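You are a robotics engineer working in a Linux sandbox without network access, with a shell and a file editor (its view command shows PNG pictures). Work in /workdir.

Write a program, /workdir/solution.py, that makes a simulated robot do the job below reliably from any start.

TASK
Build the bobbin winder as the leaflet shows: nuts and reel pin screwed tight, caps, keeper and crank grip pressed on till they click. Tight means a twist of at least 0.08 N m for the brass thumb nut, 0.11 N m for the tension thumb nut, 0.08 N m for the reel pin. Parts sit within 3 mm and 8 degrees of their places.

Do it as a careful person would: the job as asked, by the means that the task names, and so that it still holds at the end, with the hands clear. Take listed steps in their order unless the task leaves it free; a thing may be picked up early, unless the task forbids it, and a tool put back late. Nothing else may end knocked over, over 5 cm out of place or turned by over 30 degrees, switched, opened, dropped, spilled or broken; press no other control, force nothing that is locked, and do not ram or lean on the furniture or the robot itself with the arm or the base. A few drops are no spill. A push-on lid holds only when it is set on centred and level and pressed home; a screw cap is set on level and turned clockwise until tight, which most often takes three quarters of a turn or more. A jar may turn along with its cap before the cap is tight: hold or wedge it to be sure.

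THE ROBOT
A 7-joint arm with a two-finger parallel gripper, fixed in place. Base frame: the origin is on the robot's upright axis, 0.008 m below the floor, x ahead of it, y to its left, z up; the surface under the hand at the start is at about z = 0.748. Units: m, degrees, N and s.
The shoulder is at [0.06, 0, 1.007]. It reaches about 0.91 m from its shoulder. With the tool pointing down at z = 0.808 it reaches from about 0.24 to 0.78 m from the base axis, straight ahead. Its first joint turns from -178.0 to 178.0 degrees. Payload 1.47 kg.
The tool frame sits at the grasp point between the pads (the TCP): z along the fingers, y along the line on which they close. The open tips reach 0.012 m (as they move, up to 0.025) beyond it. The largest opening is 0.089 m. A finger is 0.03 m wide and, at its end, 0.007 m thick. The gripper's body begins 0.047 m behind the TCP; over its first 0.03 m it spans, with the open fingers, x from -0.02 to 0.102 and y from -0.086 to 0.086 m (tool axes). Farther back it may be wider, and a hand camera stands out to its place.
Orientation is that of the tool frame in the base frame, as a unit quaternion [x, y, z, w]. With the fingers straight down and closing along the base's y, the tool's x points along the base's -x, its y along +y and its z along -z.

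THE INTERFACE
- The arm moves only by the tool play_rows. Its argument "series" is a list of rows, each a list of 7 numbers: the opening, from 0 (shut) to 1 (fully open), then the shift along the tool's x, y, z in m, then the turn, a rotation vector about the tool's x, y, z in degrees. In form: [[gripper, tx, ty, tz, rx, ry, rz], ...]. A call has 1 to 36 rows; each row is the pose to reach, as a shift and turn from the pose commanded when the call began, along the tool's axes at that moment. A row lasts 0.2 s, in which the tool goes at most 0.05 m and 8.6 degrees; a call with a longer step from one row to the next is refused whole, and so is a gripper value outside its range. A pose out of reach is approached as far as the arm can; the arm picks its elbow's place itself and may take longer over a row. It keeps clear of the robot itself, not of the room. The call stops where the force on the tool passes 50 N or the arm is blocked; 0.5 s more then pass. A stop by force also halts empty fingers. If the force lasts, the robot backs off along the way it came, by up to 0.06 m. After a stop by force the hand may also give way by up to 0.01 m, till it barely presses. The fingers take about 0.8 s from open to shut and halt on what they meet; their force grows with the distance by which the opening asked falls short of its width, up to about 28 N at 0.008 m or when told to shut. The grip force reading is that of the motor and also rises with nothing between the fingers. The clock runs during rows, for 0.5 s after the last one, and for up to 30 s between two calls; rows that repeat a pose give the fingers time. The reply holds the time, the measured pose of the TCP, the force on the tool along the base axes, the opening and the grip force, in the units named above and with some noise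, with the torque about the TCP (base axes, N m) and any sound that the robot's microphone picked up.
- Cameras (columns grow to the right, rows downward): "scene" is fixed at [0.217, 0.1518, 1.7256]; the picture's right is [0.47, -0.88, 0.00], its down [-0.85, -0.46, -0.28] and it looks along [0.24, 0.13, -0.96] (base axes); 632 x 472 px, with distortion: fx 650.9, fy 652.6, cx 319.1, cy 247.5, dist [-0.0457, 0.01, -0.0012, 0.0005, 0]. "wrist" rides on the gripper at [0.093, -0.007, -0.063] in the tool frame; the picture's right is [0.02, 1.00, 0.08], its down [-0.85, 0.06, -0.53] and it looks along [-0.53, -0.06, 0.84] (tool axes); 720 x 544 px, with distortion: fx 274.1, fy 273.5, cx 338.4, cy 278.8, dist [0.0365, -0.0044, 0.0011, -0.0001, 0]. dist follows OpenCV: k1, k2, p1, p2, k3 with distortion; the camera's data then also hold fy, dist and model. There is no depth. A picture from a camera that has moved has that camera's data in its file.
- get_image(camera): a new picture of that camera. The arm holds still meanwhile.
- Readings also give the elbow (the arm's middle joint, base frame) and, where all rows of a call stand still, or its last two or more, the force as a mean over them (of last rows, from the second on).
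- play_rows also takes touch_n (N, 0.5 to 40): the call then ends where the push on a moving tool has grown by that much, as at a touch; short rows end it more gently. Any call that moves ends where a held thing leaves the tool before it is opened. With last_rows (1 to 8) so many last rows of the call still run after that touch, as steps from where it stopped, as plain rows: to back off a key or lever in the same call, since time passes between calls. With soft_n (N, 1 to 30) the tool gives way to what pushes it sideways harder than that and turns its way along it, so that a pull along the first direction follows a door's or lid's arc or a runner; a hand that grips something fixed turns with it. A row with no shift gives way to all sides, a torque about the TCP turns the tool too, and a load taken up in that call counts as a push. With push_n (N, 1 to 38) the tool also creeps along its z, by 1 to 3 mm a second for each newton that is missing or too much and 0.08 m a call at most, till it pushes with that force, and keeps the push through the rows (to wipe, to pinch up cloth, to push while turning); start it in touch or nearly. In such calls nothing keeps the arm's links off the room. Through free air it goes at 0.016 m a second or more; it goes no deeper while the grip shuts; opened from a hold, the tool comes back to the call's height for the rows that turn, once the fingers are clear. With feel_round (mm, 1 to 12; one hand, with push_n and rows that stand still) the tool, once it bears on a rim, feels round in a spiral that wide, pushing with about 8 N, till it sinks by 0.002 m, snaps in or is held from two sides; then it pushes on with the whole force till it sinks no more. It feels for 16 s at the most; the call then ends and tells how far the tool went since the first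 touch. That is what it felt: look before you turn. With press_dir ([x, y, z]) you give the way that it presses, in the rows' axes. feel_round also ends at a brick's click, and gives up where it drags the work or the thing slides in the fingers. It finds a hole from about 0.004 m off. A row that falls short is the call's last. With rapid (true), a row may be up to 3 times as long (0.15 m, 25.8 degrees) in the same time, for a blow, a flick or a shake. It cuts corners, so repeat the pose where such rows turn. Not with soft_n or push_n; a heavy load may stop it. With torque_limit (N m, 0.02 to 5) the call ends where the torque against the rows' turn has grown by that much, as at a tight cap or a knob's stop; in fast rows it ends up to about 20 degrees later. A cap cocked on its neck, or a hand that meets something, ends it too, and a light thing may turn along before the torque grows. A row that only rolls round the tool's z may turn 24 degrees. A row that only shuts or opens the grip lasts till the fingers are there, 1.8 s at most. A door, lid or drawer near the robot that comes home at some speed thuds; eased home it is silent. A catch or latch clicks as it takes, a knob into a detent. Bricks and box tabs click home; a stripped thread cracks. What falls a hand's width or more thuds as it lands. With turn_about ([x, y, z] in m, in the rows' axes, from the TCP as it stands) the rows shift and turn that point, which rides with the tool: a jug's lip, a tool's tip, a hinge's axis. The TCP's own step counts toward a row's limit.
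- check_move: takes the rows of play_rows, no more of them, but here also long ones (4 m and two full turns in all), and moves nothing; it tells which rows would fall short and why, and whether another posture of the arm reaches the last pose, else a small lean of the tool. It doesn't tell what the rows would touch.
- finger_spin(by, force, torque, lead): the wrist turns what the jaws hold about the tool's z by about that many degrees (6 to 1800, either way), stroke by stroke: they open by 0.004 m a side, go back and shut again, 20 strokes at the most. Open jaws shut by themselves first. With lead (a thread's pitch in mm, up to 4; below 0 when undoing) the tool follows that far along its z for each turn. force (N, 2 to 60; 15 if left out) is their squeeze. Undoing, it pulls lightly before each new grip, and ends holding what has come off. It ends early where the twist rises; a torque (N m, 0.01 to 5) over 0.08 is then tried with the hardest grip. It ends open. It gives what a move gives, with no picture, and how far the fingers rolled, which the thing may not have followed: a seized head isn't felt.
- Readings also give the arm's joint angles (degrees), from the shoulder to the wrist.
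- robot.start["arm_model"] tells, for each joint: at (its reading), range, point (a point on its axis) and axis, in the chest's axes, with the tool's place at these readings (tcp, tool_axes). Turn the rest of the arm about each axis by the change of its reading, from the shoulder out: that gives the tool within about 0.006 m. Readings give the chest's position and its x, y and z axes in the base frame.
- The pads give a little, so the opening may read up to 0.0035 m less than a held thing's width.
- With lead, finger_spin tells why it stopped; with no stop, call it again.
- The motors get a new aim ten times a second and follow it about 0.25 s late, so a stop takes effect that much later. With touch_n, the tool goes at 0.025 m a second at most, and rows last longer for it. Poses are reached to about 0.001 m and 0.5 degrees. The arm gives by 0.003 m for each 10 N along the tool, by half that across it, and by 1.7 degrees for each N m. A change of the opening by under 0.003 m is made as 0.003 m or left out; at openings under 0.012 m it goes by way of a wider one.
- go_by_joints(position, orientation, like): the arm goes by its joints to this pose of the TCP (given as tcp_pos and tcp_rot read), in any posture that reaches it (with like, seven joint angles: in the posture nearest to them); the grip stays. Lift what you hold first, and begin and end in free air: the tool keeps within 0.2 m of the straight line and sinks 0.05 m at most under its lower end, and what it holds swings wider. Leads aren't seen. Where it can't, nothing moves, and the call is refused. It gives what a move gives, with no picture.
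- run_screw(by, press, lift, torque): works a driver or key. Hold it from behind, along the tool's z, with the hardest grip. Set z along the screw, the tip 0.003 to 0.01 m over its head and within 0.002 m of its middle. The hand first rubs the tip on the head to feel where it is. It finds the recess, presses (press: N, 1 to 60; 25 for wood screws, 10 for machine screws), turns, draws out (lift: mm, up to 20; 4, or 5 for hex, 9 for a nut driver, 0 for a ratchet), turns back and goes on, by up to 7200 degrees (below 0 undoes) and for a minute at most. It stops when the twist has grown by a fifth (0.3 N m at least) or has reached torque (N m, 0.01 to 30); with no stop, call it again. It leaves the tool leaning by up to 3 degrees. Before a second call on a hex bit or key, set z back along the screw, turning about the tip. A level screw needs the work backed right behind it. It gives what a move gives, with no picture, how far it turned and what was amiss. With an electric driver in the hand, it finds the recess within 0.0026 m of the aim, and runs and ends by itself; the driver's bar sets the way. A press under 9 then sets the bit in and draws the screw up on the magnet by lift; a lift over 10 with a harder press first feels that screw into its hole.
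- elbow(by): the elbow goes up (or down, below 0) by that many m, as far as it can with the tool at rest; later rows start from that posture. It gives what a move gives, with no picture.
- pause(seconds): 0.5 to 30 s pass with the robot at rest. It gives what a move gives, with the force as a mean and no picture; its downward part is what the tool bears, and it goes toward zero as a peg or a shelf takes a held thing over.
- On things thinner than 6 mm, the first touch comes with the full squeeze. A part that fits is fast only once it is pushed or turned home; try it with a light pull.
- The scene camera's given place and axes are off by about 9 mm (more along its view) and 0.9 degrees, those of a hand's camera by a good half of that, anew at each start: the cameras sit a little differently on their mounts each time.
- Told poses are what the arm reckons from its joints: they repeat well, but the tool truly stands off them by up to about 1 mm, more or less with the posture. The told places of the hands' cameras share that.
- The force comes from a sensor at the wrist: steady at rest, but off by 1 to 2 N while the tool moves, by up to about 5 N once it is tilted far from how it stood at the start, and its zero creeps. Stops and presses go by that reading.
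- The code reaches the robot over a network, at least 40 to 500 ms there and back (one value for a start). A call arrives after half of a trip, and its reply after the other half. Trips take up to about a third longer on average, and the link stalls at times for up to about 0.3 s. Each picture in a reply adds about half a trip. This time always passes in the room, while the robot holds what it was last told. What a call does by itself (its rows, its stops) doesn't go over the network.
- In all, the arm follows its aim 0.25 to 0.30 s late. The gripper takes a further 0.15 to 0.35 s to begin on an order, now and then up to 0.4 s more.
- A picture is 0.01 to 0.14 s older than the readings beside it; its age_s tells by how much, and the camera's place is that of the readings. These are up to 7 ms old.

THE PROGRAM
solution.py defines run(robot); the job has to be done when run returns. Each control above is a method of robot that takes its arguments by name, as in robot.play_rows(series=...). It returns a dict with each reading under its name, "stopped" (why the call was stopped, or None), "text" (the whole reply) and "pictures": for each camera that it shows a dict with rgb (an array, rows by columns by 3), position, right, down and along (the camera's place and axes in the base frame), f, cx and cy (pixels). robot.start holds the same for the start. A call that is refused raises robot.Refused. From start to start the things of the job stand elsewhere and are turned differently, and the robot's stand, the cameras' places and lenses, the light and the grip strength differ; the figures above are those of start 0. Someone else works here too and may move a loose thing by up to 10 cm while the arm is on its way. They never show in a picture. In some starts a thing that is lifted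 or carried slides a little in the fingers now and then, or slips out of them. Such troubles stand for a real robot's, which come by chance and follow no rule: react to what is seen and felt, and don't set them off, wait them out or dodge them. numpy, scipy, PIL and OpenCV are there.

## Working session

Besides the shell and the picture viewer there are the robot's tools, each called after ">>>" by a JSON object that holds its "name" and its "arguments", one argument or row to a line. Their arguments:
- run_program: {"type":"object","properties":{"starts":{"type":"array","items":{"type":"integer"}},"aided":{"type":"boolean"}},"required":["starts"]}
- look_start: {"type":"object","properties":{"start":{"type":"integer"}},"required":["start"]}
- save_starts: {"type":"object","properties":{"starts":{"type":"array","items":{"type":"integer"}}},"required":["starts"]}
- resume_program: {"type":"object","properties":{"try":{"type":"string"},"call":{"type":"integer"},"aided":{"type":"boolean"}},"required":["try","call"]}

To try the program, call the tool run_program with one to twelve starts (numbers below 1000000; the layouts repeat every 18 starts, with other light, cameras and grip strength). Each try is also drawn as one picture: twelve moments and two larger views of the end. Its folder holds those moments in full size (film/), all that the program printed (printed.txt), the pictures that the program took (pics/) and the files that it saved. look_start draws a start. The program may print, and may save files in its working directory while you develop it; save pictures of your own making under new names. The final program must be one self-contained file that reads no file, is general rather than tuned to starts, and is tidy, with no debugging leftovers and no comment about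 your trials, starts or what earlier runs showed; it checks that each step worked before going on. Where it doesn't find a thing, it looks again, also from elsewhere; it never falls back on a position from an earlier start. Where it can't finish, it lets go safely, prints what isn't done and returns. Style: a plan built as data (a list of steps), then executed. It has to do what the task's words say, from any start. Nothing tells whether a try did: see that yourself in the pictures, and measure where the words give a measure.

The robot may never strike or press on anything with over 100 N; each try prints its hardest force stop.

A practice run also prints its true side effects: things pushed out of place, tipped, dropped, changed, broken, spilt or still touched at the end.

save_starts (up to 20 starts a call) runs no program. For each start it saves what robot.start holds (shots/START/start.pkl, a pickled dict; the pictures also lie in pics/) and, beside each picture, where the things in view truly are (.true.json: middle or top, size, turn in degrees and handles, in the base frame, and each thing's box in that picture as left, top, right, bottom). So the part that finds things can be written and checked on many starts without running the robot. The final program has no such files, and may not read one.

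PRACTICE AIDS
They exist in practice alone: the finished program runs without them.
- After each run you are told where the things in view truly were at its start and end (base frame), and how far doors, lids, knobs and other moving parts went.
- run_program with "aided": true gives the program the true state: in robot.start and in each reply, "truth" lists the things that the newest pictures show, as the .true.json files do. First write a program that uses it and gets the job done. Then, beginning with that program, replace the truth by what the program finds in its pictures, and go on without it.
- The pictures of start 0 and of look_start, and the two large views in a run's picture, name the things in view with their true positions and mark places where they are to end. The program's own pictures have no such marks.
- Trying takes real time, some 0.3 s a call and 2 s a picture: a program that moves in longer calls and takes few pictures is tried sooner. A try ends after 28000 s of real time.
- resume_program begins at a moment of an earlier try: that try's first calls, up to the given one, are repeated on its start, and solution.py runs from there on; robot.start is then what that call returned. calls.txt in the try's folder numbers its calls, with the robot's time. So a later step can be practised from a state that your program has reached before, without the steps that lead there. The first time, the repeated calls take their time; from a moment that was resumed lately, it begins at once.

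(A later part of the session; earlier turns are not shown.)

```bash
cd /workdir && cat src/l_job.py | tail -n +261; cat src/m_run.py src/k_grasp.py
```

```text
            self.base_moved = True
            raise Trouble("the base is no longer where it was")
        arm.robot.say("inhand [0 0]")
        arm.move(self.target(step, step.entry + 6).foot - R @ self.hold.foot, R, 0.004, touch_n=5)

    def lower(self, step):
        """Lowers the held part down its post as far as it goes lightly, feeling round wherever it catches."""
        arm = self.arm
        R = facing(heading_and_pitch(arm.tool)[0], pitch_for(self.hold))
        threaded = step.entry - step.seat + (4 if step.finish == "screw" else -3.5)
        goal = self.target(step, step.seat - 3).foot - R @ self.hold.foot
        for tries_left in (3, 2, 1, 0):
            arm.move(goal, R, 0.003, touch_n=5)
            self.check_hold()
            if self.above_seat(step) < (2 if step.finish == "set" else threaded) or not tries_left:
                break
            arm.robot.say("caught", self.above_seat(step))
            arm.feel_round(2 if self.above_seat(step) < threaded else 4)
            goal = np.r_[arm.tcp[:2], goal[2]]
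        if self.above_seat(step) > threaded:
            raise Trouble(f"the {step.part} did not go onto its post")

    def let_go_on_post(self, step):
        target = self.target(step)
        self.arm.grip(grip_width(target) + 0.007)
        self.hold, self.last_seen = None, target.foot
        top = max(self.target(step, step.entry).foot[2], target.foot[2] + target.height + 0.004)
        self.arm.rise(top + tip_reach(self.arm.width) + 0.014)

    def press(self, step):
        """Presses a cap with the shut finger tips till it clicks."""
        arm, target, space = self.arm, self.target(step), self.bench.space()
        home = target.foot + (target.height + tip_reach(0)) * UP
        pose = space.pick_of([(home, facing(heading)) for heading in range(0, 360, 10)], finger_boxes(0))
        if not pose:
            raise Trouble(f"the hand can't get onto the {step.part}")
        arm.grip(0)
        self.travel(space, (home + 0.016 * UP, pose[1]))
        arm.move(home - 0.003 * UP, pose[1], 0.003, touch_n=4)
        rest = arm.force
        for _ in range(20):
            push, off = arm.force - rest, arm.tcp - home
            if arm.clicks and push[2] > 12 or np.linalg.norm(push) > 42 or off[2] < -0.004:
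                break
            if not arm.move(arm.tcp + (0.2 * MM * push - off) * [1, 1, 0] - (0.004 if push[2] < 25 else 0.002) * UP, step=0.002):
                break
        arm.robot.say("pressed", (arm.tcp - home) * 1e3, arm.force)
        arm.rise(home[2] + 0.018)
        arm.grip(grip_width(target) + SLACK)
        if not arm.clicks:
            raise Trouble(f"the {step.part} did not click")

    def turned(self, step, angles):
        """The hand's poses as it turns clockwise about the step's post and follows the thread down."""
        axis, (p, R) = self.target(step).foot, self.arm.pose
        if apart(p, axis) < 2 * MM:
            axis = p
        return [(axis + turn(UP, -angle) @ (p - axis) - THREAD * angle / 360 * UP, turn(UP, -angle) @ R) for angle in angles]

    def stroke_on(self, part, depth):
        """The heading from which fingers that cover this much (mm) of a part can turn it furthest: its length and pose."""
        centre = part.at(BANDS[part.name][2] - depth) + tip_reach(grip_width(part)) * UP
        headings = heading_and_pitch(self.arm.tool)[0] + np.arange(185, -186, -5)
        fine = self.bench.space().allows([(centre, facing(way)) for way in headings], fingers_round(part, 0.005), 0.0015)
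        runs = np.cumprod([np.r_[fine[k:], np.zeros(k)] for k in range(34)], 0).sum(0)
        first = np.argmax(runs - np.abs(np.arange(len(runs)) - 4) / 100)
        return 5.0 * (runs[first] - 1), (centre, facing(headings[first]))

    def start_thread(self, step):
        """Turns the held part onto its thread under a light push, till it resists a pull."""
        arm, fingers = self.arm, fingers_round(self.hold, 0.005)
        for _ in range(3):
            poses = self.turned(step, np.arange(0, 121 if abs(pitch_for(self.hold)) < 5 else 46, 5))
            poses = leading(poses, self.bench.space().allows(poses, fingers, 0.0)) or poses[:1]
            pull = arm.bear_down(poses, 5, 5, torque_limit=0.12)
            arm.robot.say("pull", len(poses), pull, self.above_seat(step))
            self.check_hold()
            if pull > 1.5:
                return arm.move(arm.tcp - GIVE * pull * UP)
            arm.follow([(p + 0.004 * UP, R) for p, R in poses[::-1]])
            self.lower(step)
            arm.feel_round(4)
        raise Trouble(f"the {step.part} did not take on its thread")

    def twist(self, step, stroke):
        """Grips the part and turns it by up to that stroke; gives how far it went, and whether it then bears the twist with a margin."""
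        arm = self.arm
        rest, zero, before = arm.force, arm.torque[2], heading_and_pitch(arm.tool)[0]
        arm.grip(0)
        if not self.grips(self.target(step)):
            raise Trouble(f"the {step.part} was lost while it was turned")
        centring = 0.2 * MM * (arm.force - rest) * [1, 1, 0] * (apart(arm.force, rest) > 2)
        arm.play([(p + centring, R) for p, R in self.turned(step, np.linspace(0, stroke, int(stroke / 8) + 2)[1:])], torque_limit=0.08)
        done, firm = wrap(before - heading_and_pitch(arm.tool)[0] - 90) + 90, 0
        easy = 0 if arm.stopped or arm.torque[2] - zero > 0.04 else 3
        while easy < (12 if firm else 3):
            twist = arm.torque[2] - zero
            easy, firm = (0 if twist > 0.04 else easy + 1), firm + (twist > 1.4 * step.twist)
            if twist > 1.9 * step.twist or firm > 7 and twist > 1.4 * step.twist:
                arm.robot.say("tight", twist, firm)
                return done, True
            if done > stroke - 2:
                break
            arm.play(self.turned(step, (1.5, 3)))
            done += 3
        return done, False

    def screw(self, step):
        """Turns a part down its thread, stroke by stroke, till it is tight; gives the degrees that took."""
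        self.start_thread(step)
        run, total = np.clip(self.above_seat(step), 0, 5.7), 0.0
        _, low, high = BANDS[step.part]
        self.hold = None
        while total < 4500:
            part = self.target(step, step.seat + max(run - THREAD / MM * total / 360, 0))
            self.arm.grip(grip_width(part) + 0.005)
            stroke, pose = max((self.stroke_on(part, depth) for depth in (high - low, 4.5)), key=lambda option: option[0])
            if stroke < 20:
                raise Trouble(f"there is no room to turn the {step.part}")
            self.roll_to(pose, part)
            done, tight = self.twist(step, stroke)
            total += max(done, 20)
            if tight:
                self.arm.robot.say("total", total)
                return total
        raise Trouble(f"the {step.part} did not get tight")

    def roll_to(self, pose, part):
        """Rolls the open fingers round a part to a pose, rising over whatever is in the way."""
        arm, space, (p, R) = self.arm, self.bench.space(), pose
        arm.lift_elbow()
        rolls = space.postures(np.array([p, arm.tcp]), np.array([R, arm.tool]))[0][:, 6]
        swings = [turn(UP, angle) @ R for angle in np.linspace(rolls[0] - rolls[1], 0, 24)]
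        for rise in np.arange(0, 0.03, 0.003) + max(arm.tcp[2] - p[2] - MM, 0):
            path = [(p + rise * UP, S) for S in swings]
            if abs(heading_and_pitch(arm.tool)[1]) < 5 and space.allows(path, fingers_round(part, 0.005), 0.0008)[1:].all():
                return arm.follow([path[0], path[12], path[-1], pose])
        self.travel(self.bench.space(added=[part]), pose)

    def height_on_post(self, step, views):
        """How far (mm) above its seat the pictures show the part; None if they don't show it on its post."""
        rises = np.arange(-1, step.entry - step.seat + 1, 0.5)
        views = [view.past(self.bench.assembly()) for view in views]
        scores = agreement(views, self.target(step), lattice([0], [0], rises)) * np.where(rises < 1.6, 1.5, 1.0)
        self.arm.robot.say("onpost %.2f" % scores.max(), rises[scores.argmax()])
        return rises[scores.argmax()] if scores.max() > 0.16 else None

    def take_on_post(self, step, rise):
        """Takes hold of the step's part if it is on its post, about so far above its seat; tells whether it is."""
        arm, part = self.arm, self.target(step, step.seat + (rise if rise and rise > 2 else 0))
        reach = tip_reach(grip_width(part)) + max(BANDS[step.part][1], 1) * MM
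        pose = self.pose_on_post(step, part._replace(foot=reach * UP, axis=-UP))
        if pose:
            arm.grip(grip_width(part) + 0.007)
            self.travel(self.bench.space(), (pose[0] + (step.entry - step.seat + 16) * MM * UP + part.height * UP, pose[1]))
            try:
                self.seize(part, part.foot + reach * UP, pose[1])
            except Trouble:
                arm.rise(self.bench.base.table + HIGH)
        return self.hold is not None

    def attempt(self, step):
        arm, bench = self.arm, self.bench
        if self.base_moved:
            self.stand_back()
            bench.find_base_again()
            self.base_moved = False
        felt = self.near_post and self.take_on_post(step, self.height_on_post(step, self.views_of_post(step)))
        if not felt:
            self.near_post = False
            if step.post == "crank pin":
                self.note_crank(self.views_of_post(step))
            self.bring(step, self.fetch(step))
            arm.clicks = 0
        self.near_post = True
        self.lower(step)
        arm.robot.say("left", self.above_seat(step))
        home = self.screw(step) > 1400 if step.finish == "screw" else self.above_seat(step) < 2 or step.finish == "press"
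        self.let_go_on_post(step)
        if step.finish == "press":
            self.press(step)
        if step.post == "crank pin":
            self.set_crank(step)
        views = [bench.look()]
        if not (home and (self.height_on_post(step, views) is not None or felt)):
            views = self.views_of_post(step)
            rise = self.height_on_post(step, views)
            if rise is None or rise > 2:
                raise Trouble(f"the {step.part} is not seen on its seat")
        bench.missing.remove(step.part)
        bench.built.append((step.part, self.local(step, step.seat)))
        if step.part in ("hand wheel", "idler wheel"):
            self.note_crank(views)

    def free_hand(self, step):
        """Leaves whatever the hand holds on its post or sets it down, and lifts the hand clear."""
        arm = self.arm
        if self.hold and arm.holds:
            clear = (step.entry - step.seat + 14 - self.above_seat(step)) * MM * self.near_post
            if clear <= 0 or arm.move(arm.tcp + clear * UP, step=0.004, touch_n=4):
                rest = self.resting_place(self.hold, 0, arm.tcp) or self.resting_place(self.hold, 90, arm.tcp)
                self.near_post = False
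                if rest:
                    self.set_down(*rest)
        if self.hold:
            self.hold, self.last_seen = None, arm.tcp
        if arm.holds:
            arm.grip(arm.width + 0.007)
        arm.rise(self.bench.base.table + HIGH)

    def do(self, step):
        self.sought, self.last_seen, self.near_post, self.fumbled = None, None, False, []
        for again in range(6):
            try:
                if again:
                    self.bench.lose(self.sought)
                    self.free_hand(step)
                return self.attempt(step)
            except MISHAPS as mishap:
                self.arm.robot.say("TROUBLE", mishap)
                print(f"{step.part}: {mishap}")
        raise Trouble(f"the {step.part} could not be fitted")

    def withdraw(self, step):
        if self.bench.base:
            self.free_hand(step)
            self.stand_back()


def run(robot):
    job, steps = Job(robot), list(STEPS)
    try:
        job.prepare()
        while steps:
            job.do(steps[0])
            steps.pop(0)
        print("The bobbin winder is built.")
    except MISHAPS as mishap:
        print(f"Stopped, since {mishap}. Not fitted: {', '.join(step.part for step in steps)}.")
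    try:
        job.withdraw(steps[0] if steps else STEPS[-1])
    except MISHAPS as mishap:
        print(f"The hand could not be withdrawn: {mishap}.")


# Where each part is held: its radius there, and the heights between which the pads should cover it.
BANDS = {"spacer collar": (7, 1.8, 7.9), "spindle pulley": (8.9, 2.5, 11.8), "idler wheel": (18, 1.8, 8.1),
         "hand wheel": (31.9, 1.8, 8.7), "idler cap": (7, 2.5, 10.4), "brass thumb nut": (8.9, 2.2, 10.7),
         "crank grip": (7, 6, 23.6), "bobbin": (10.2, 1.6, 11.7), "bobbin keeper": (6.5, 2.5, 11.5),
         "tension disc": (12, -1.2, 2.5), "tension spring": (6.3, 2, 11.8), "tension thumb nut": (10.95, 2, 11),
         "reel pin": (7.9, 8.0, 16.4), "felt washer": (13.9, -1, 3.9), "thread reel": (16, 20, 46.8),
         "reel cap": (10, 2.5, 10.5)}
# Half the width of a pad.
PAD = 0.015
# How much wider than a part the fingers open to go round it.
SLACK = 0.010
# The least and the most that the hand can pitch close to the table.
PITCHES = (-60, 24)
# How far a part is lifted before it is carried.
LIFT = 0.025
Grasp = namedtuple("Grasp", "pose hold slack")


def grip_width(body):
    return 2 * BANDS[body.name][0] * MM * body.scale


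def fingers_round(body, slack=SLACK):
    return finger_boxes(grip_width(body) + slack, grip_width(body))


def tip_corners(body, slack=SLACK):
    """Points on the ends of the fingers, both shut on a part and opened round it."""
    half = grip_width(body) / 2 / MM + np.array([1, slack / 2 / MM + 8])
    return lattice((-15, 0, 15), np.r_[half, -half], [tip_reach(grip_width(body)) / MM])


def bounds(body):
    points = body.hull()
    return np.array([[points.min(0), points.max(0)]])


def squared(hold):
    """A part between the fingers as it lies once they have shut on it."""
    return hold.posed(hold.middle * [1, 0, 1], hold.axis * [1, 0, 1])


def pitch_for(hold, tilt=0.0):
    """The pitch of the hand, nearest to straight down, at which a held part has that tilt."""
    upright = np.degrees(np.arctan2(-hold.axis[0], -hold.axis[2]))
    return min(wrap(upright + tilt), wrap(upright - tilt), key=abs)


def hover(grasp):
    """The pose short of a grasp from which the fingers slide round the part."""
    p, R = grasp.pose
    return p - R[:, 2] * (tip_reach(grip_width(grasp.hold)) - bounds(grasp.hold)[0, 0, 2] + 0.016), R


def lean_left(hold, tilt):
    """How far a held part stays from that tilt at the hand's best pitch, as a share of what it would fall back from."""
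    exact = pitch_for(hold, tilt)
    return abs(exact - np.clip(exact, *PITCHES)) / abs(tilt - np.degrees(np.arctan2(hold.radius, hold.height / 2)))


def approaches(body, tilt):
    """Yields the tool's axes, with a cost, in which a part can be taken so as to be set down at that tilt."""
    if 1 < body.tilt < 179:
        headings = {bearing(body.axis) + side + skew: abs(skew) / 4 for side in (0, 180) for skew in (0, -7, 7, -14, 14)}
    else:
        headings = dict.fromkeys(range(0, 360, 10), 0.0)
    for (heading, cost), pitch in itertools.product(headings.items(), range(PITCHES[0], PITCHES[1], 10)):
        R = facing(heading, pitch)
        lean = lean_left(body.within(0, R), tilt)
        if lean < 0.5:
            yield R, cost + 6 * lean + (pitch != 0) + max(pitch / 10, -pitch / 20)


def grasps_with(space, body, tilt, slack):
    _, low, high = BANDS[body.name]
    half, tip, fingers = (high - low) / 2 * MM * body.scale, tip_reach(grip_width(body)), fingers_round(body, slack)
    seats = np.array([(x * MM, 0, tip - depth) for x in (0, -5, 5, -9, 9, -12, 12)
                      for depth in (half, *MM * np.array([-2, -1, 0, 0.5, 1, 2, 3, 4, 6, 8]))])
    R, costs = (np.array(column) for column in zip(*approaches(body, tilt)))
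    p = body.at((low + high) / 2) - seats @ R.transpose(0, 2, 1)
    band = seats[:, None] + np.linspace(-half, half, 21)[:, None] * (body.axis @ R)[:, None, None]
    margin = np.minimum(PAD - np.abs(band[..., 0]), tip - band[..., 2])
    covered = (margin > -1e-5).mean(-1) * 2 * half
    corners = p[:, :, None] + (tip_corners(body, slack) @ R.transpose(0, 2, 1))[:, None]
    above = (corners[..., 2] - space.ground(corners)).min(-1)
    fine = (covered > min(0.003, 0.8 * half)) & (margin.max(-1) > min(0.25 * slack, 0.8 * half)) & (above > 0.2 * MM)
    if body.tilt == 0:
        fine &= corners[..., 2].min(-1) > body.at(min(low - 0.1, max(low - 1, 1.2)))[2]
    costs = (3 * ramp(covered, min(2 * half, 0.010), 0) + ramp(margin.max(-1), 0.005, 0.002) + 2 * ramp(above, 1.3 * MM, 0)
             + (np.abs(seats[:, 0]) + np.abs(tip - half - seats[:, 2]) / 2) / 0.015 + costs[:, None])
    costs = np.where(fine, costs, np.inf).reshape(len(R), 7, -1)
    turns, offsets = np.nonzero(np.isfinite(costs).any(2))
    depths = costs.argmin(2)[turns, offsets]
    p, R, costs = p[turns, offsets * costs.shape[2] + depths], R[turns], costs[turns, offsets, depths]
    if not len(p):
        return
    q, fine = space.postures(p, R)
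    waiting = [(costs[k] + space.awkwardness(q[[k]], 1.0)[0], k, False) for k in np.flatnonzero(fine)]
    heapq.heapify(waiting)
    while waiting:
        _, k, checked = heapq.heappop(waiting)
        grasp = Grasp((p[k], R[k]), squared(body.within(p[k], R[k])), slack)
        if not checked:
            room = space.clearance(p[[k]], R[[k]], fingers)
            if room[0] > 0.5 * MM:
                heapq.heappush(waiting, (costs[k] + space.awkwardness(q[[k]], room)[0], k, True))
        elif space.allows([*between(grasp.pose, hover(grasp), 0.015), (p[k] + LIFT * UP, R[k])], fingers, 0.5 * MM).all():
            yield grasp


def grasps(space, body, tilt=0):
    """Yields the ways in which the hand can take a part so as to set it down at that tilt, the best first."""
    for slack in (SLACK, 0.0039) if next(approaches(body, tilt), None) else ():
        yield from grasps_with(space, body, tilt, slack)
```

```bash
cd /workdir && cat src/h_arm.py src/i_space.py
```

```text
# How far the arm gives to each newton of a push from below.
GIVE = 0.5 * MM


class Trouble(Exception):
    """A move or a check didn't turn out as it should."""


# What may go wrong in a step: also a reckoning that fails on pictures with nothing of use in them.
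MISHAPS = (Trouble, ValueError, IndexError)


def between(start, end, step=0.03):
    """Poses from one to another, near enough to each other to be rows."""
    (p, R), (q, S) = start, end
    swing = Rot.from_matrix(R.T @ S).as_rotvec()
    count = int(max(np.linalg.norm(q - p) / step, np.degrees(np.linalg.norm(swing)) / 8.2)) + 1
    return [(p + share * (q - p), R @ Rot.from_rotvec(share * swing).as_matrix()) for share in np.arange(1, count + 1) / count]


class Arm:
    """The robot's controls, with poses in the base frame, and its latest readings."""

    def __init__(self, robot):
        self.robot, self.chain = robot, Chain(robot.start)
        self.clicks = 0
        self.note(robot.start)
        self.opening = self.width
        self.camera = (np.array(robot.start["pictures"]["wrist"]["position"]) - self.tcp) @ self.tool

    def note(self, reply):
        self.tcp, self.tool = np.array(reply["tcp_pos"]), Rot.from_quat(reply["tcp_rot"]).as_matrix()
        self.force, self.torque = np.array(reply["ft_force"]), np.array(reply["wrist_torque"])
        self.width, self.joints = reply["gripper_width"], np.array(reply["joint angles"])
        self.stopped = reply.get("stopped")
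        heard = " ".join(line for line in reply.get("text", "").splitlines() if line.startswith("heard"))
        self.clicks += "snap" in heard or "click" in heard

    def call(self, control, **arguments):
        try:
            self.note(getattr(self.robot, control)(**arguments))
        except self.robot.Refused as refusal:
            raise Trouble(f"the robot refused a move ({refusal})")

    @property
    def pose(self):
        return self.tcp, self.tool

    def play(self, poses, **options):
        """Goes through the poses; tells whether it got to their end."""
        while poses:
            swings = Rot.from_matrix([self.tool.T @ R for _, R in poses[:36]]).as_rotvec(degrees=True)
            count = int(np.cumprod(np.linalg.norm(swings, axis=1) < 170).sum())
            series = [[min(self.opening / FULL_WIDTH, 1.0), *((p - self.tcp) @ self.tool), *swing]
                      for (p, _), swing in zip(poses, swings[:count])]
            self.call("play_rows", series=np.array(series).tolist(), **options)
            if self.stopped:
                return False
            poses = poses[count:] and between(self.pose, poses[count]) + poses[count + 1:]
        return True

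    def move(self, p, R=None, step=0.02, **options):
        return self.play(between(self.pose, (p, self.tool if R is None else R), step), **options)

    def through(self, waypoints):
        return [pose for start, end in zip([self.pose] + waypoints, waypoints) for pose in between(start, end)]

    def follow(self, waypoints):
        """Goes through the waypoints in free air."""
        if not waypoints:
            raise Trouble("there is no free way for the hand")
        p, R = waypoints[-1]
        if self.play(self.through(waypoints)):
            if np.linalg.norm(p - self.tcp) < 2 * MM or self.move(p, R) and np.linalg.norm(p - self.tcp) < 4 * MM:
                return
        raise Trouble(f"the arm stopped short ({self.stopped or 'out of reach'})")

    def rise(self, height):
        """Goes straight up to that height, or as far as the arm reaches, also out of a push."""
        for _ in range(3):
            poses = between(self.pose, (np.r_[self.tcp[:2], height], self.tool), 0.012)
            poses = leading(poses, self.chain.inverse(*zip(*poses))[1] > 0)
            if self.tcp[2] < height - 2 * MM and not self.play(poses) and "left the tool" not in self.stopped:
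                raise Trouble(f"the hand was stopped as it rose ({self.stopped})")

    def lift_elbow(self):
        q, margin = self.chain.inverse(*self.pose)
        if margin[0] > 0 and abs(wrap(q[0, 6] - self.joints[6])) > 6:
            self.call("elbow", by=0.2)

    @property
    def holds(self):
        return self.width > self.opening + 0.003

    def grip(self, opening):
        self.opening = float(np.clip(opening, 0, FULL_WIDTH))
        self.play([self.pose] * 2)

    def bear_down(self, poses, push, pull=0.0, **options):
        """Goes through the poses with a push, then eases it off or turns it into a pull; gives the pull that it then feels."""
        rest = self.force[2]
        self.play(poses, push_n=push, press_dir=(-UP @ self.tool).tolist(), **options)
        self.move(self.tcp + GIVE * (max(self.force[2] - rest, 0) + pull) * UP, step=0.003)
        return rest - self.force[2]

    def feel_round(self, width):
        self.bear_down([self.pose] * 3, 8, feel_round=width)

    def picture(self, mount):
        return View(self.robot.get_image(camera="wrist")["pictures"]["wrist"], self.tcp, self.tool, self.width, mount)


# Corners, behind and left of the middle of the leaflet's lower edge, beyond which the arm doesn't go.
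WALLS = np.array([(0.146, -9.0), (0.096, 0.306), (0.030, 0.420)])
NO_BOXES = np.zeros((0, 2, 3))


def box_distances(points, boxes):
    """For points (..., n, 3), the least distance of any of them from any box; below 0 inside one."""
    gaps = np.abs(points[..., None, :] - boxes.mean(1)) - (boxes[:, 1] - boxes[:, 0]) / 2
    return (np.linalg.norm(np.maximum(gaps, 0), axis=-1) + np.minimum(gaps.max(-1), 0)).min((-1, -2), initial=1.0)


def box_points(boxes, count):
    shares = np.array(list(itertools.product(np.linspace(0, 1, count), repeat=3)))
    return (boxes[:, :1] + shares * (boxes[:, 1:] - boxes[:, :1])).reshape(-1, 3)


def heading_and_pitch(R):
    heading = bearing(R[:, 1]) - 90
    return heading, np.degrees(np.arctan2(R[:, 2] @ level(heading), -R[2, 2]))


class Space:
    """Where the hand can go, given the leaflets, the table's height and points on the small things."""

    def __init__(self, arm, stands, table, ground, points):
        self.arm, self.stands, self.table, self.ground, self.points = arm, stands, table, ground, points
        self.housing = np.array([[[-0.040, -0.054, -0.150], [0.040, 0.054, -0.075]],
                                 [[-0.060, -0.032, -0.132], [0.000, 0.032, -0.080]],
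                                 [[-0.048, -0.048, -0.240], [0.048, 0.048, -0.150]],
                                 [[0.000, -0.020, -0.175], [arm.camera[0] + 0.02, 0.020, arm.camera[2] - 0.02]],
                                 arm.camera + [[-0.020, -0.024, -0.050], [0.034, 0.024, -0.012]],
                                 arm.camera + [[-0.022, -0.024, -0.012], [0.014, 0.024, 0.017]]])

    def from_tall_things(self, points):
        """How far points are from the leaflets, from the wall, and from whatever stands out from it past the table's end."""
        spot = ((points - self.stands[0].foot) @ turn(UP, self.stands[0].heading))[..., None, :2]
        walls = (WALLS - spot).max(-1).min(-1)
        return np.min([walls] + [stand.distance(points) for stand in self.stands], 0)

    def postures(self, p, R):
        """The arm's postures for these poses, and whether each is within reach and keeps the arm clear."""
        q, margin = self.arm.chain.inverse(p, R)
        joints = self.arm.chain.forward(q)[2][:, 3:]
        links = np.concatenate([joints, (joints[:, 1:] + joints[:, :-1]) / 2], 1)
        fine = (margin > 6) & (np.abs(q[:, 6]) < 162) & (links[..., 2].min(1) > self.table + 0.075)
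        for back, least in ((0.13, 0.195), (0.25, 0.175)):
            fine &= apart(p - back * R[:, :, 2], self.arm.chain.points[0]) > least
        return q, fine & (self.from_tall_things(links).min(1) > 0.055)

    def clearance(self, p, R, fingers, held=NO_BOXES):
        """For each pose, how far the hand stays from things; the bulk of the hand has to keep further off."""
        near, bulk = np.concatenate([fingers, held]), self.housing + [[-0.003], [0.003]]
        boxes = np.concatenate([near, bulk])
        outline = p[:, None] + box_points(boxes, 3) @ R.transpose(0, 2, 1)
        lowest = outline[:, -27 * len(bulk):]
        gaps = [(lowest[..., 2] - self.ground(lowest)).min(1), self.from_tall_things(outline).min(1)]
        low, high = outline.min(1) - 0.015, outline.max(1) + 0.015
        gaps.append([box_distances((self.points[((self.points > a) & (self.points < b)).all(1)] - at) @ axes, boxes)
                     for at, axes, a, b in zip(p, R, low, high)])
        return np.min(gaps, 0)

    def allows(self, poses, fingers, least=0.002):
        """Whether the hand can be in each of these poses."""
        p, R = (np.array(column) for column in zip(*poses))
        return self.postures(p, R)[1] & (self.clearance(p, R, fingers) > least)

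    def pick_of(self, poses, fingers, costs=0.0, least=0.0008):
        """The roomiest and handiest of these poses, or None if the hand can be in none."""
        p, R = (np.array(column) for column in zip(*poses))
        q, fine = self.postures(p, R)
        room = np.full(len(p), -1.0)
        room[fine] = self.clearance(p[fine], R[fine], fingers) if fine.any() else []
        costs = costs + self.awkwardness(q, room)
        return poses[np.where(room > least, costs, np.inf).argmin()] if room.max() > least else None

    def awkwardness(self, q, room):
        roll = q[:, 6]
        return 4 * ramp(room, 0.008, 0) ** 2 + np.abs(roll - self.arm.joints[6]) / 400 + ramp(np.abs(roll), 110, 170)

    def route(self, goal, lowest, held=NO_BOXES):
        """Waypoints to a pose; None if no way is free."""
        return Trip(self, goal, lowest, held).waypoints()


class Trip:
    """A way for the hand to a pose, by stations of x, y, z, heading and pitch. Away from its ends it keeps above a height."""

    def __init__(self, space, goal, lowest, held):
        self.space, self.lowest, self.boxes = space, lowest, (finger_boxes(space.arm.width), held)
        self.ends = np.array([[*p, *heading_and_pitch(R)] for p, R in (space.arm.pose, goal)])
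        outward = bearing(self.ends.T)
        self.ends[:, 3] = outward + (self.ends[:, 3] - outward) % 360
        self.room_at_ends = space.clearance(*self.poses(self.ends), *self.boxes)

    def poses(self, stations):
        return stations[:, :3], np.array([facing(*angles) for angles in stations[:, 3:]])

    def strides(self, a, b, length=0.016):
        return np.maximum(np.linalg.norm((a - b)[..., :3], axis=-1) / length, np.linalg.norm((a - b)[..., 3:], axis=-1) / 8)

    def stations(self, corners, length=0.016):
        legs = [np.linspace(a, b, int(self.strides(a, b, length)) + 2)[1:] for a, b in zip(corners, corners[1:])]
        return np.vstack([corners[0], *legs])

    def open_at(self, stations):
        """Whether the hand can pass each of these stations."""
        (p, R), from_ends = self.poses(stations), self.strides(stations[:, None], self.ends)
        q, fine = self.space.postures(p, R)
        fine[1:] &= np.abs(np.diff(q, axis=0)).max(1) < 45
        fine |= from_ends[:, 0] < 3 * (not fine[0])
        slopes = self.ends[:, 2] + 0.5 * np.maximum(apart(p[:, None], self.ends[:, :3]) - 0.03, 0)
        fine &= p[:, 2] > np.minimum(slopes.min(1), max(self.lowest, self.ends[:, 2].min())) - MM
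        least = (self.room_at_ends + MM * np.maximum(from_ends - 6, -1)).min(1).clip(max=0.009)
        return fine & (self.space.clearance(p, R, *self.boxes) > least)

    def is_open(self, corners):
        return self.open_at(self.stations(corners)).all()

    def over_the_top(self):
        """Corners of a way that goes up, across and down, as low as things allow; None if there is none."""
        for height in max(*self.ends[:, 2], self.lowest) + np.array([0, 0.02, 0.04, 0.07, 0.11]):
            corners = self.ends[[0, 0, 1, 1]]
            corners[1:3, 2] = height
            if self.is_open(corners):
                return list(corners)
        return None

    def round_about(self):
        """Corners of a way found by branching out from both ends at random till the branches meet; None if they don't."""
        chance, trees = np.random.default_rng(0), [[[end]] for end in self.ends]
        middle = bearing(self.ends.sum(0))
        for side in [0, 1] * 200:
            outward, reach, height, heading, pitch = chance.uniform((-35, 0.35, 0.08, 40, -30), (35, 0.65, 0.25, 320, 10))
            aim = np.array([*(reach * level(middle + outward) + (self.space.table + height) * UP), middle + outward + heading, pitch])
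            way = min(trees[side], key=lambda way: self.strides(way[-1], aim) * chance.uniform(1, 2))
            stations = self.stations([way[-1], np.where(chance.random(4)[[0, 0, 1, 2, 3]] < 0.6, aim, way[-1])])
            stations = leading(stations, self.open_at(stations))
            if len(stations) > 2:
                way = way + [stations[-2]]
                trees[side].append(way)
                other = min(trees[1 - side], key=lambda other: self.strides(other[-1], way[-1]))
                if self.is_open([way[-1], other[-1]]):
                    return self.shortened((other + way[::-1]) if side else (way + other[::-1]))
        return None

    def shortened(self, corners):
        for k in range(len(corners) - 2, 0, -1):
            if self.is_open([corners[k - 1], corners[k + 1]]):
                del corners[k]
        return corners

    def waypoints(self):
        corners = self.over_the_top() or self.round_about()
        return corners and list(zip(*self.poses(self.stations(corners, 0.028))))
```

```bash
cd /workdir && cat src/c_view.py src/d_shape.py
```

```text
def slopes_of(colours):
    """Products of an image's gradients: xx, xy and yy."""
    x, y = (cv2.Sobel(np.sqrt(colours + 10), -1, *order, scale=1 / 8) for order in ((1, 0), (0, 1)))
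    return np.dstack([(x * x).sum(2), (x * y).sum(2), (y * y).sum(2)])


class View:
    """A picture with its camera, whose told place is corrected by the mount's error (a shift and a rotation vector)."""

    def __init__(self, picture, tcp, tool, width, mount=np.zeros(6)):
        self.rgb = np.asarray(picture["rgb"], np.uint8)
        self.pixels = self.rgb.astype(np.float32)
        self.focal = np.array([picture["f"], picture.get("fy", picture["f"])])
        self.centre = np.array([picture["cx"], picture["cy"]])
        self.dist = np.array(picture.get("dist", np.zeros(5)), float)
        self.told_eye = np.array(picture["position"], float)
        self.told_axes = Rot.from_matrix(np.column_stack([picture[k] for k in ("right", "down", "along")])).as_matrix()
        self.tcp, self.tool, self.width = tcp, tool, width
        self.correct(mount)
        self.clear = self.beside_fingers()
        self.white, self.shade, self.screens = np.full(3, 160.0), 1.0, []

    @cached_property
    def slopes(self):
        return slopes_of(cv2.GaussianBlur(self.pixels, (0, 0), 0.7))

    def correct(self, mount):
        self.eye = self.told_eye + self.tool @ mount[:3]
        self.axes = self.told_axes @ Rot.from_rotvec(mount[3:6]).as_matrix()

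    def project(self, points):
        """Pixels of points; those behind the camera or far to its side land well outside the picture."""
        local = (np.asarray(points) - self.eye) @ self.axes
        depth = np.maximum(local[..., 2], 1e-6)
        x, y = local[..., 0] / depth, local[..., 1] / depth
        k1, k2, p1, p2, k3 = self.dist
        r2 = x * x + y * y
        sane = r2 < 3.2
        x, y, r2 = np.where(sane, x, 0.0), np.where(sane, y, 0.0), np.where(sane, r2, 0.0)
        gain = 1 + r2 * (k1 + r2 * (k2 + r2 * k3))
        bent = np.stack([x * gain + 2 * p1 * x * y + p2 * (r2 + 2 * x * x),
                         y * gain + p1 * (r2 + 2 * y * y) + 2 * p2 * x * y], -1)
        return np.where(sane[..., None], bent * self.focal + self.centre, -5000.0)

    def rays(self, pixels):
        K = np.array([[self.focal[0], 0, self.centre[0]], [0, self.focal[1], self.centre[1]], [0, 0, 1]])
        flat = cv2.undistortPointsIter(np.reshape(pixels, (-1, 1, 2)).astype(float), K, self.dist, None, None,
                                       (cv2.TERM_CRITERIA_COUNT, 20, 0))[:, 0]
        return unit(np.column_stack([flat, np.ones(len(flat))])) @ self.axes.T

    def on_level(self, pixels, z):
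        rays = self.rays(pixels)
        return self.eye + rays * ((z - self.eye[2]) / np.minimum(rays[:, 2], -1e-3))[:, None]

    def inside(self, pixels, border=2):
        rows, columns = self.rgb.shape[:2]
        return (pixels >= border).all(-1) & (pixels[..., 0] < columns - 1 - border) & (pixels[..., 1] < rows - 1 - border)

    def sample(self, pixels, image=None):
        image = self.pixels if image is None else image
        flat = np.reshape(pixels, (-1, 2)).astype(np.float32)
        count = len(flat)
        grid = np.resize(flat, (count // 512 + 1, 512, 2)) if count else np.zeros((1, 1, 2), np.float32)
        values = cv2.remap(image, grid, None, cv2.INTER_LINEAR, borderMode=cv2.BORDER_REPLICATE)
        return values.reshape((-1,) + image.shape[2:])[:count].reshape(np.shape(pixels)[:-1] + image.shape[2:])

    def beside_fingers(self):
        """A mask of the pixels that the fingers don't hide."""
        mask = np.full(self.rgb.shape[:2], 255, np.uint8)
        lattice = np.array(list(itertools.product(np.linspace(0, 1, 7), repeat=3)))
        for low, high in finger_boxes(self.width):
            pixels = self.project(self.tcp + (low + lattice * (high - low)) @ self.tool.T)
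            pixels = pixels[pixels[:, 0] > -4000]
            if len(pixels) > 2:
                cv2.fillConvexPoly(mask, cv2.convexHull(pixels.round().astype(np.int32)), 0)
        return mask

    def shows(self, pixels, border=2):
        return self.inside(pixels, border) & (self.sample(pixels, self.clear) == 255)

    def from_above(self, points):
        """The colours at these points, and which of them are in view."""
        pixels = self.project(points)
        return self.sample(pixels), self.shows(pixels)

    def sees(self, points, border=2):
        seen = self.shows(self.project(points), border)
        for screen in self.screens:
            seen &= ~screen.hides(self.eye, points)
        return seen

    def past(self, bodies):
        """This view, with what these bodies hide left out."""
        view = copy.copy(self)
        view.screens = self.screens + bodies
        return view

    def fineness(self, points):
        """Pixels to the mm at these points, or 0 where they are hidden."""
        offset = points - self.eye
        distance = np.linalg.norm(offset, axis=-1)
        return self.sees(points, 20) * self.focal[0] * MM / distance * np.sqrt(np.abs(offset[..., 2]) / distance)

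    def across(self, points, tangents):
        """Pixels of points on a line, and the picture's directions across that line."""
        pixels = self.project(points)
        along = unit(self.project(points + 1e-4 * tangents) - pixels)
        return pixels, np.column_stack([along[:, 1], -along[:, 0]])


class Chart:
    """A level grid of points."""

    def __init__(self, middle, heading, half_sizes, cell):
        self.axes, self.cell = turn(UP, heading), cell
        self.corner = middle - self.axes @ np.r_[half_sizes, 0.0]
        self.shape = tuple(int(2 * half / cell) + 1 for half in half_sizes)
        self.points = self.point(np.moveaxis(np.indices(self.shape), 0, -1))

    def point(self, index):
        return self.corner + self.cell * np.asarray(index, float) @ self.axes[:, :2].T

    def index(self, point):
        return (point - self.corner) @ self.axes[:, :2] / self.cell


def peaks_along(strength, offsets):
    """For each row, the offset of its highest value, between the samples, and that value (0 at a row's end)."""
    rows, best = np.arange(len(strength)), strength.argmax(1)
    k = np.clip(best, 1, len(offsets) - 2)
    before, at, after = strength[rows, k - 1], strength[rows, k], strength[rows, k + 1]
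    between = np.clip(0.5 * (before - after) / np.minimum(before - 2 * at + after, -1e-9), -1, 1)
    return offsets[k] + between * (offsets[1] - offsets[0]), np.where(k == best, at, 0.0)


class Shape:
    """A turned part: its section as (radius, height, finish) in mm, from its underside outward, up and over the top."""

    def __init__(self, *section):
        self.corners = np.array([row[:2] for row in section], float)
        self.finishes = [row[2] for row in section[1:]]
        self.sides = np.diff(self.corners, axis=0)
        self.normals = unit(self.sides[:, ::-1] * [1, -1])
        self.radius, self.height = self.corners.max(0)

    @cached_property
    def hull(self):
        """Points all over the surface, about 3 mm apart."""
        rings = np.vstack([corner + np.outer(np.arange(0, 1, 3.5 / max(np.hypot(*side), 3.5)), side)
                           for corner, side in zip(self.corners, self.sides)])
        return np.array([r * level(a) + z * UP for r, z in rings for a in np.linspace(0, 360, int(2 * r) + 3)[1:]])

    def hits(self, starts, directions):
        """For each ray and each face, the distance at which it meets the face (infinite if it doesn't)."""
        p, v = starts[:, None], directions[:, None]
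        outward, upward = self.normals.T
        gap = (self.normals * self.corners[:-1]).sum(1) - upward * p[..., 2]
        slope = upward * v[..., 2]
        a = outward ** 2 * (v[..., :2] ** 2).sum(-1) - slope ** 2
        b = outward ** 2 * (p * v)[..., :2].sum(-1) + gap * slope
        c = outward ** 2 * (p[..., :2] ** 2).sum(-1) - gap ** 2
        root = np.sqrt(np.maximum(b * b - a * c, 0))
        t = np.stack([-b - root, -b + root]) / np.where(np.abs(a) < 1e-12, 1e-12, a)
        r = np.hypot(p[..., 0] + t * v[..., 0], p[..., 1] + t * v[..., 1]) - self.corners[:-1, 0]
        z = p[..., 2] + t * v[..., 2] - self.corners[:-1, 1]
        along = (r * self.sides[:, 0] + z * self.sides[:, 1]) / (self.sides ** 2).sum(1)
        met = (np.abs(r * outward + z * upward) < 1e-3) & (along >= 0) & (along <= 1) & (t > 0.3)
        return np.where(met, t, np.inf).min(0)

    def in_sight(self, points, eye):
        return np.isinf(self.hits(points, unit(eye - points))).all(1)

    def edges(self, eye):
        """Points and directions of the edges seen from an eye in the plane y = 0."""
        counts = np.clip(4 * self.corners[1:-1, 0], 8, 56).astype(int)
        k = np.repeat(np.arange(1, len(self.corners) - 1), counts)
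        angle = np.concatenate([(np.arange(n) + 0.5) * 2 * np.pi / n for n in counts])
        r, z = self.corners[k].T
        toward = np.column_stack([eye[0] * np.cos(angle) - r, eye[2] - z])
        before, after = (self.normals[k - 1] * toward).sum(1) > 0, (self.normals[k] * toward).sum(1) > 0
        finishes = np.array(self.finishes)
        sharp = ((self.normals[k - 1] * self.normals[k]).sum(1) < 0.6) | (finishes[k - 1] != finishes[k])
        drawn = (before != after) | (before & sharp)
        points = [np.column_stack([r * np.cos(angle), r * np.sin(angle), z])[drawn]]
        tangents = [np.column_stack([-np.sin(angle), np.cos(angle), 0 * z])[drawn]]
        for corner, side, (outward, upward) in zip(self.corners, self.sides, self.normals):
            cosine = (corner[0] - upward * (eye[2] - corner[1]) / max(outward, 0.1)) / max(eye[0], 1e-6)
            if outward > 0.9 and abs(cosine) < 1 and side[1] > 2.5:
                n = int(np.clip(side[1] * eye[0] / np.linalg.norm(eye) / 1.3, 1, 24))
                r, z = (corner + side * ((np.arange(n) + 0.5) / n)[:, None]).T
                for sine in np.sqrt(1 - cosine ** 2) * np.array([-1, 1]):
                    points.append(np.column_stack([r * cosine, r * sine, z]))
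                    tangents.append(np.tile(unit([side[0] * cosine, side[0] * sine, side[1]]), (n, 1)))
        points, tangents = np.vstack(points), np.vstack(tangents)
        seen = self.in_sight(points, eye)
        return points[seen], tangents[seen]

    def faces(self, eye):
        """Points spread evenly over what is seen from the eye, and the face that each lies on."""
        middle = np.array([0, 0, self.height / 2])
        toward = unit(eye - middle)
        rise = np.array([-toward[2], 0, toward[0]])
        half = self.radius * abs(toward[2]) + self.height / 2 * toward[0]
        pitch = np.sqrt(half * self.radius) / 6
        a, b = np.meshgrid(np.arange(pitch / 2 - half, half, pitch), np.arange(pitch / 2 - self.radius, self.radius, pitch))
        rays = unit(middle + np.outer(a, rise) + np.outer(b, [0, 1, 0]) - eye)
        distances = self.hits(np.tile(eye, (len(rays), 1)), rays)
        met = np.isfinite(distances).any(1)
        return eye + rays[met] * distances[met].min(1)[:, None], distances[met].argmin(1)


def ring(bore, radius, height, finish):
    return Shape((bore, 2), (bore, 0, "bore"), (radius, 0, finish), (radius, height, finish), (bore, height, finish),
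                 (bore, 2, "bore"))


def cap(bore, radius, height, chamfer, finish):
    return Shape((0, 7), (bore, 7, "bore"), (bore, 0, "bore"), (radius, 0, finish), (radius, height - 1.1 * chamfer, finish),
                 (radius - chamfer, height, finish), (0, height, finish))


def post(radius, height):
    return Shape((0, 0), (radius, 0, "grey"), (radius, height - 1.7, "grey"), (radius - 0.9, height, "grey"), (0, height, "grey"))


SHAPES = {
    "spacer collar": ring(3.15, 7, 7.9, "white"),
    "spindle pulley": Shape((0, 9), (3.1, 9, "bore"), (3.1, 0, "bore"), (8.9, 0, "brass"), (8.9, 11.8, "brass"),
                            (2.75, 11.8, "brass"), (2.75, 30.3, "chrome"), (1.9, 32, "steel"), (0, 32, "steel")),
    "idler wheel": Shape((3.1, 2), (3.1, 0, "bore"), (13, 0, "steel"), (17, 0, "orange"), (18, 1.8, "orange"),
                         (18, 8.1, "orange"), (17, 9.9, "orange"), (13, 9.9, "orange"), (7, 9.9, "steel"),
                         (7, 14, "steel"), (3.1, 14, "steel"), (3.1, 2, "bore")),
    "hand wheel": Shape((3.1, 2), (3.1, 0, "bore"), (31.9, 0, "chrome"), (31.9, 8.7, "chrome"), (30.7, 10, "steel"),
                        (29.4, 10, "steel"), (9, 10, "green"), (9, 19.6, "chrome"), (3.1, 19.6, "steel"), (3.1, 2, "bore")),
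    "idler cap": cap(3, 7, 12, 1.5, "red"),
    "brass thumb nut": ring(3, 8.9, 10.7, "brass"),
    "crank grip": Shape((0, 16), (2.6, 16, "bore"), (2.6, 0, "bore"), (7, 0, "wood"), (7, 23.6, "wood"),
                        (5.2, 25.7, "wood"), (0, 25.7, "wood")),
    "bobbin": Shape((3, 2), (3, 0, "bore"), (10.2, 0, "steel"), (10.2, 0.8, "steel"), (8.6, 0.8, "steel"),
                    (8.6, 10.9, "purple"), (10.2, 10.9, "steel"), (10.2, 11.7, "steel"), (3, 11.7, "steel"), (3, 2, "bore")),
    "bobbin keeper": cap(2.8, 6.5, 13, 1.3, "white"),
    "tension disc": Shape((3.2, 1), (3.2, 0, "chrome"), (6, 0, "steel"), (12, 1.4, "steel"), (6, 3, "steel"),
                          (3.2, 3, "steel"), (3.2, 1, "chrome")),
    "tension spring": ring(4.8, 6.3, 11.8, "steel"),
    "tension thumb nut": ring(3.1, 10.95, 11, "black"),
    "reel pin": Shape((0, 0), (2.9, 0, "steel"), (2.9, 6.5, "steel"), (7.9, 6.5, "steel"), (7.9, 16.4, "chrome"),
                      (3, 16.4, "steel"), (3, 74.7, "chrome"), (2.1, 76.4, "steel"), (0, 76.4, "steel")),
    "felt washer": Shape((3.1, 2), (3.1, 0, "chrome"), (13.9, 0, "red"), (13.9, 3.9, "red"), (3.1, 3.9, "red"),
                         (3.1, 2, "chrome")),
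    "thread reel": Shape((3.4, 2), (3.4, 0, "bore"), (16, 0, "white"), (16, 2.5, "white"), (15, 2.5, "white"),
                         (15, 44.4, "purple"), (16, 44.4, "white"), (16, 46.8, "white"), (3.4, 46.8, "white"),
                         (3.4, 2, "bore")),
    "reel cap": cap(3, 10, 12, 1.3, "blue"),
    "pin holder": ring(3.3, 9.3, 7.5, "wood"),
    "wheel post": post(3, 37),
    "idler post": post(3, 30.3),
    "spindle post": post(3, 16.8),
    "tension post": Shape((0, 0), (8, 0, "black"), (8, 7.7, "black"), (2.9, 7.7, "black"), (2.9, 33.6, "steel"),
                          (1.9, 35.5, "steel"), (0, 35.5, "steel")),
    "reel boss": ring(3.1, 9, 7.5, "black"),
    "crank pin": post(2.4, 15.9),
}


class Body(namedtuple("Body", "name foot axis scale")):
    """A part at a place: the middle of its underside and the direction of its top."""

    @property
    def shape(self):
        return SHAPES[self.name]

    @property
    def radius(self):
        return self.shape.radius * MM * self.scale

    @property
    def height(self):
        return self.shape.height * MM * self.scale

    @property
    def middle(self):
        return self.foot + self.axis * self.height / 2

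    @property
    def tilt(self):
        return np.degrees(np.arccos(np.clip(self.axis[2], -1, 1)))

    def posed(self, middle, axis=None):
        axis = self.axis if axis is None else unit(axis)
        return self._replace(foot=middle - axis * self.height / 2, axis=axis)

    def flipped(self):
        return self.posed(self.middle, -self.axis)

    def at(self, height):
        """The point on the axis at that nominal height."""
        return self.foot + self.axis * height * MM * self.scale

    def moved(self, p, R):
        return self._replace(foot=p + R @ self.foot, axis=R @ self.axis)

    def within(self, p, R):
        return self._replace(foot=(self.foot - p) @ R, axis=self.axis @ R)

    def hull(self):
        return self.foot + MM * self.scale * self.shape.hull @ self.seen_from(self.foot + [1, 2, 3])[0].T

    def seen_from(self, eye):
        """The part's axes, turned toward the eye, and the eye in them in nominal mm."""
        side = unit(np.cross(self.axis, eye - self.foot + [1e-7, 2e-7, 0]))
        axes = np.column_stack([np.cross(side, self.axis), side, self.axis])
        return axes, (eye - self.foot) @ axes / (MM * self.scale)

    def hides(self, eye, points):
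        axes, local_eye = self.seen_from(eye)
        local = np.reshape(points - self.foot, (-1, 3)) @ axes / (MM * self.scale)
        return ~self.shape.in_sight(local, local_eye).reshape(np.shape(points)[:-1])

    def edges(self, eye):
        axes, local_eye = self.seen_from(eye)
        points, tangents = self.shape.edges(local_eye)
        return self.foot + MM * self.scale * points @ axes.T, tangents @ axes.T

    def faces(self, eye):
        axes, local_eye = self.seen_from(eye)
        points, faces = self.shape.faces(local_eye)
        return self.foot + MM * self.scale * points @ axes.T, faces


def trace_edges(view, body, reach):
    """The body's edge points that are in view, the directions across them, and how far off and how strong the edges are."""
    points, tangents = body.edges(view.eye)
    pixels, normals = view.across(points, tangents)
    shown = view.sees(points, 4)
    points, pixels, normals = points[shown], pixels[shown], normals[shown]
    offsets = np.arange(-reach - 1.5, reach + 1.51, 0.5)
    colours = np.sqrt(view.sample(pixels[:, None] + normals[:, None] * offsets[:, None]) + 10)
    slope = np.linalg.norm(colours[:, 4:] + colours[:, 3:-1] - colours[:, 1:-3] - colours[:, :-4], axis=2) / 3
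    offsets = offsets[2:-2]
    crest = slope >= ndimage.maximum_filter1d(slope, 3, axis=1)
    chosen = (slope * crest * np.exp(-(offsets / reach) ** 2)).argmax(1)
    shift, strength = peaks_along(slope * (np.abs(np.arange(len(offsets)) - chosen[:, None]) <= 1), offsets)
    return points, normals, shift, strength


def fit_body(views, body, shifts, turns=(), reaches=(3, 2, 1.5)):
    """Shifts a body along, and turns it about, the given vectors till its edges lie on those in the pictures.

    A vector's length tells how far off the body may be that way."""
    shifts, turns = np.reshape(shifts, (-1, 3)), np.reshape(turns, (-1, 3))
    total = np.zeros(len(shifts) + len(turns))
    for reach in reaches:
        rows, misses, weights = [np.zeros((0, len(total)))], [[]], [[]]
        for view in views:
            points, normals, miss, strength = trace_edges(view, body, reach)
            moves = np.concatenate([shifts[:, None] + 0 * points, np.cross(turns[:, None], points - body.middle)])
            rows.append(((view.project(points + 0.01 * moves) - view.project(points)) * normals).sum(-1).T / 0.01)
            misses.append(miss)
            weights.append(np.clip(strength / 0.8, 0, 1) ** 2)
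        rows, misses, weights = np.vstack(rows), np.concatenate(misses), np.concatenate(weights)
        change = np.zeros(len(total))
        for _ in range(5):
            weighted = rows.T * weights / (1 + ((misses - rows @ change) / (0.35 * reach)) ** 2)
            change = np.linalg.solve(weighted @ rows + 2 * np.eye(len(total)), weighted @ misses - 2 * total)
        total += change
        body = body.posed(body.middle + change[:len(shifts)] @ shifts,
                          Rot.from_rotvec(change[len(shifts):] @ turns).apply(body.axis))
    return body
```

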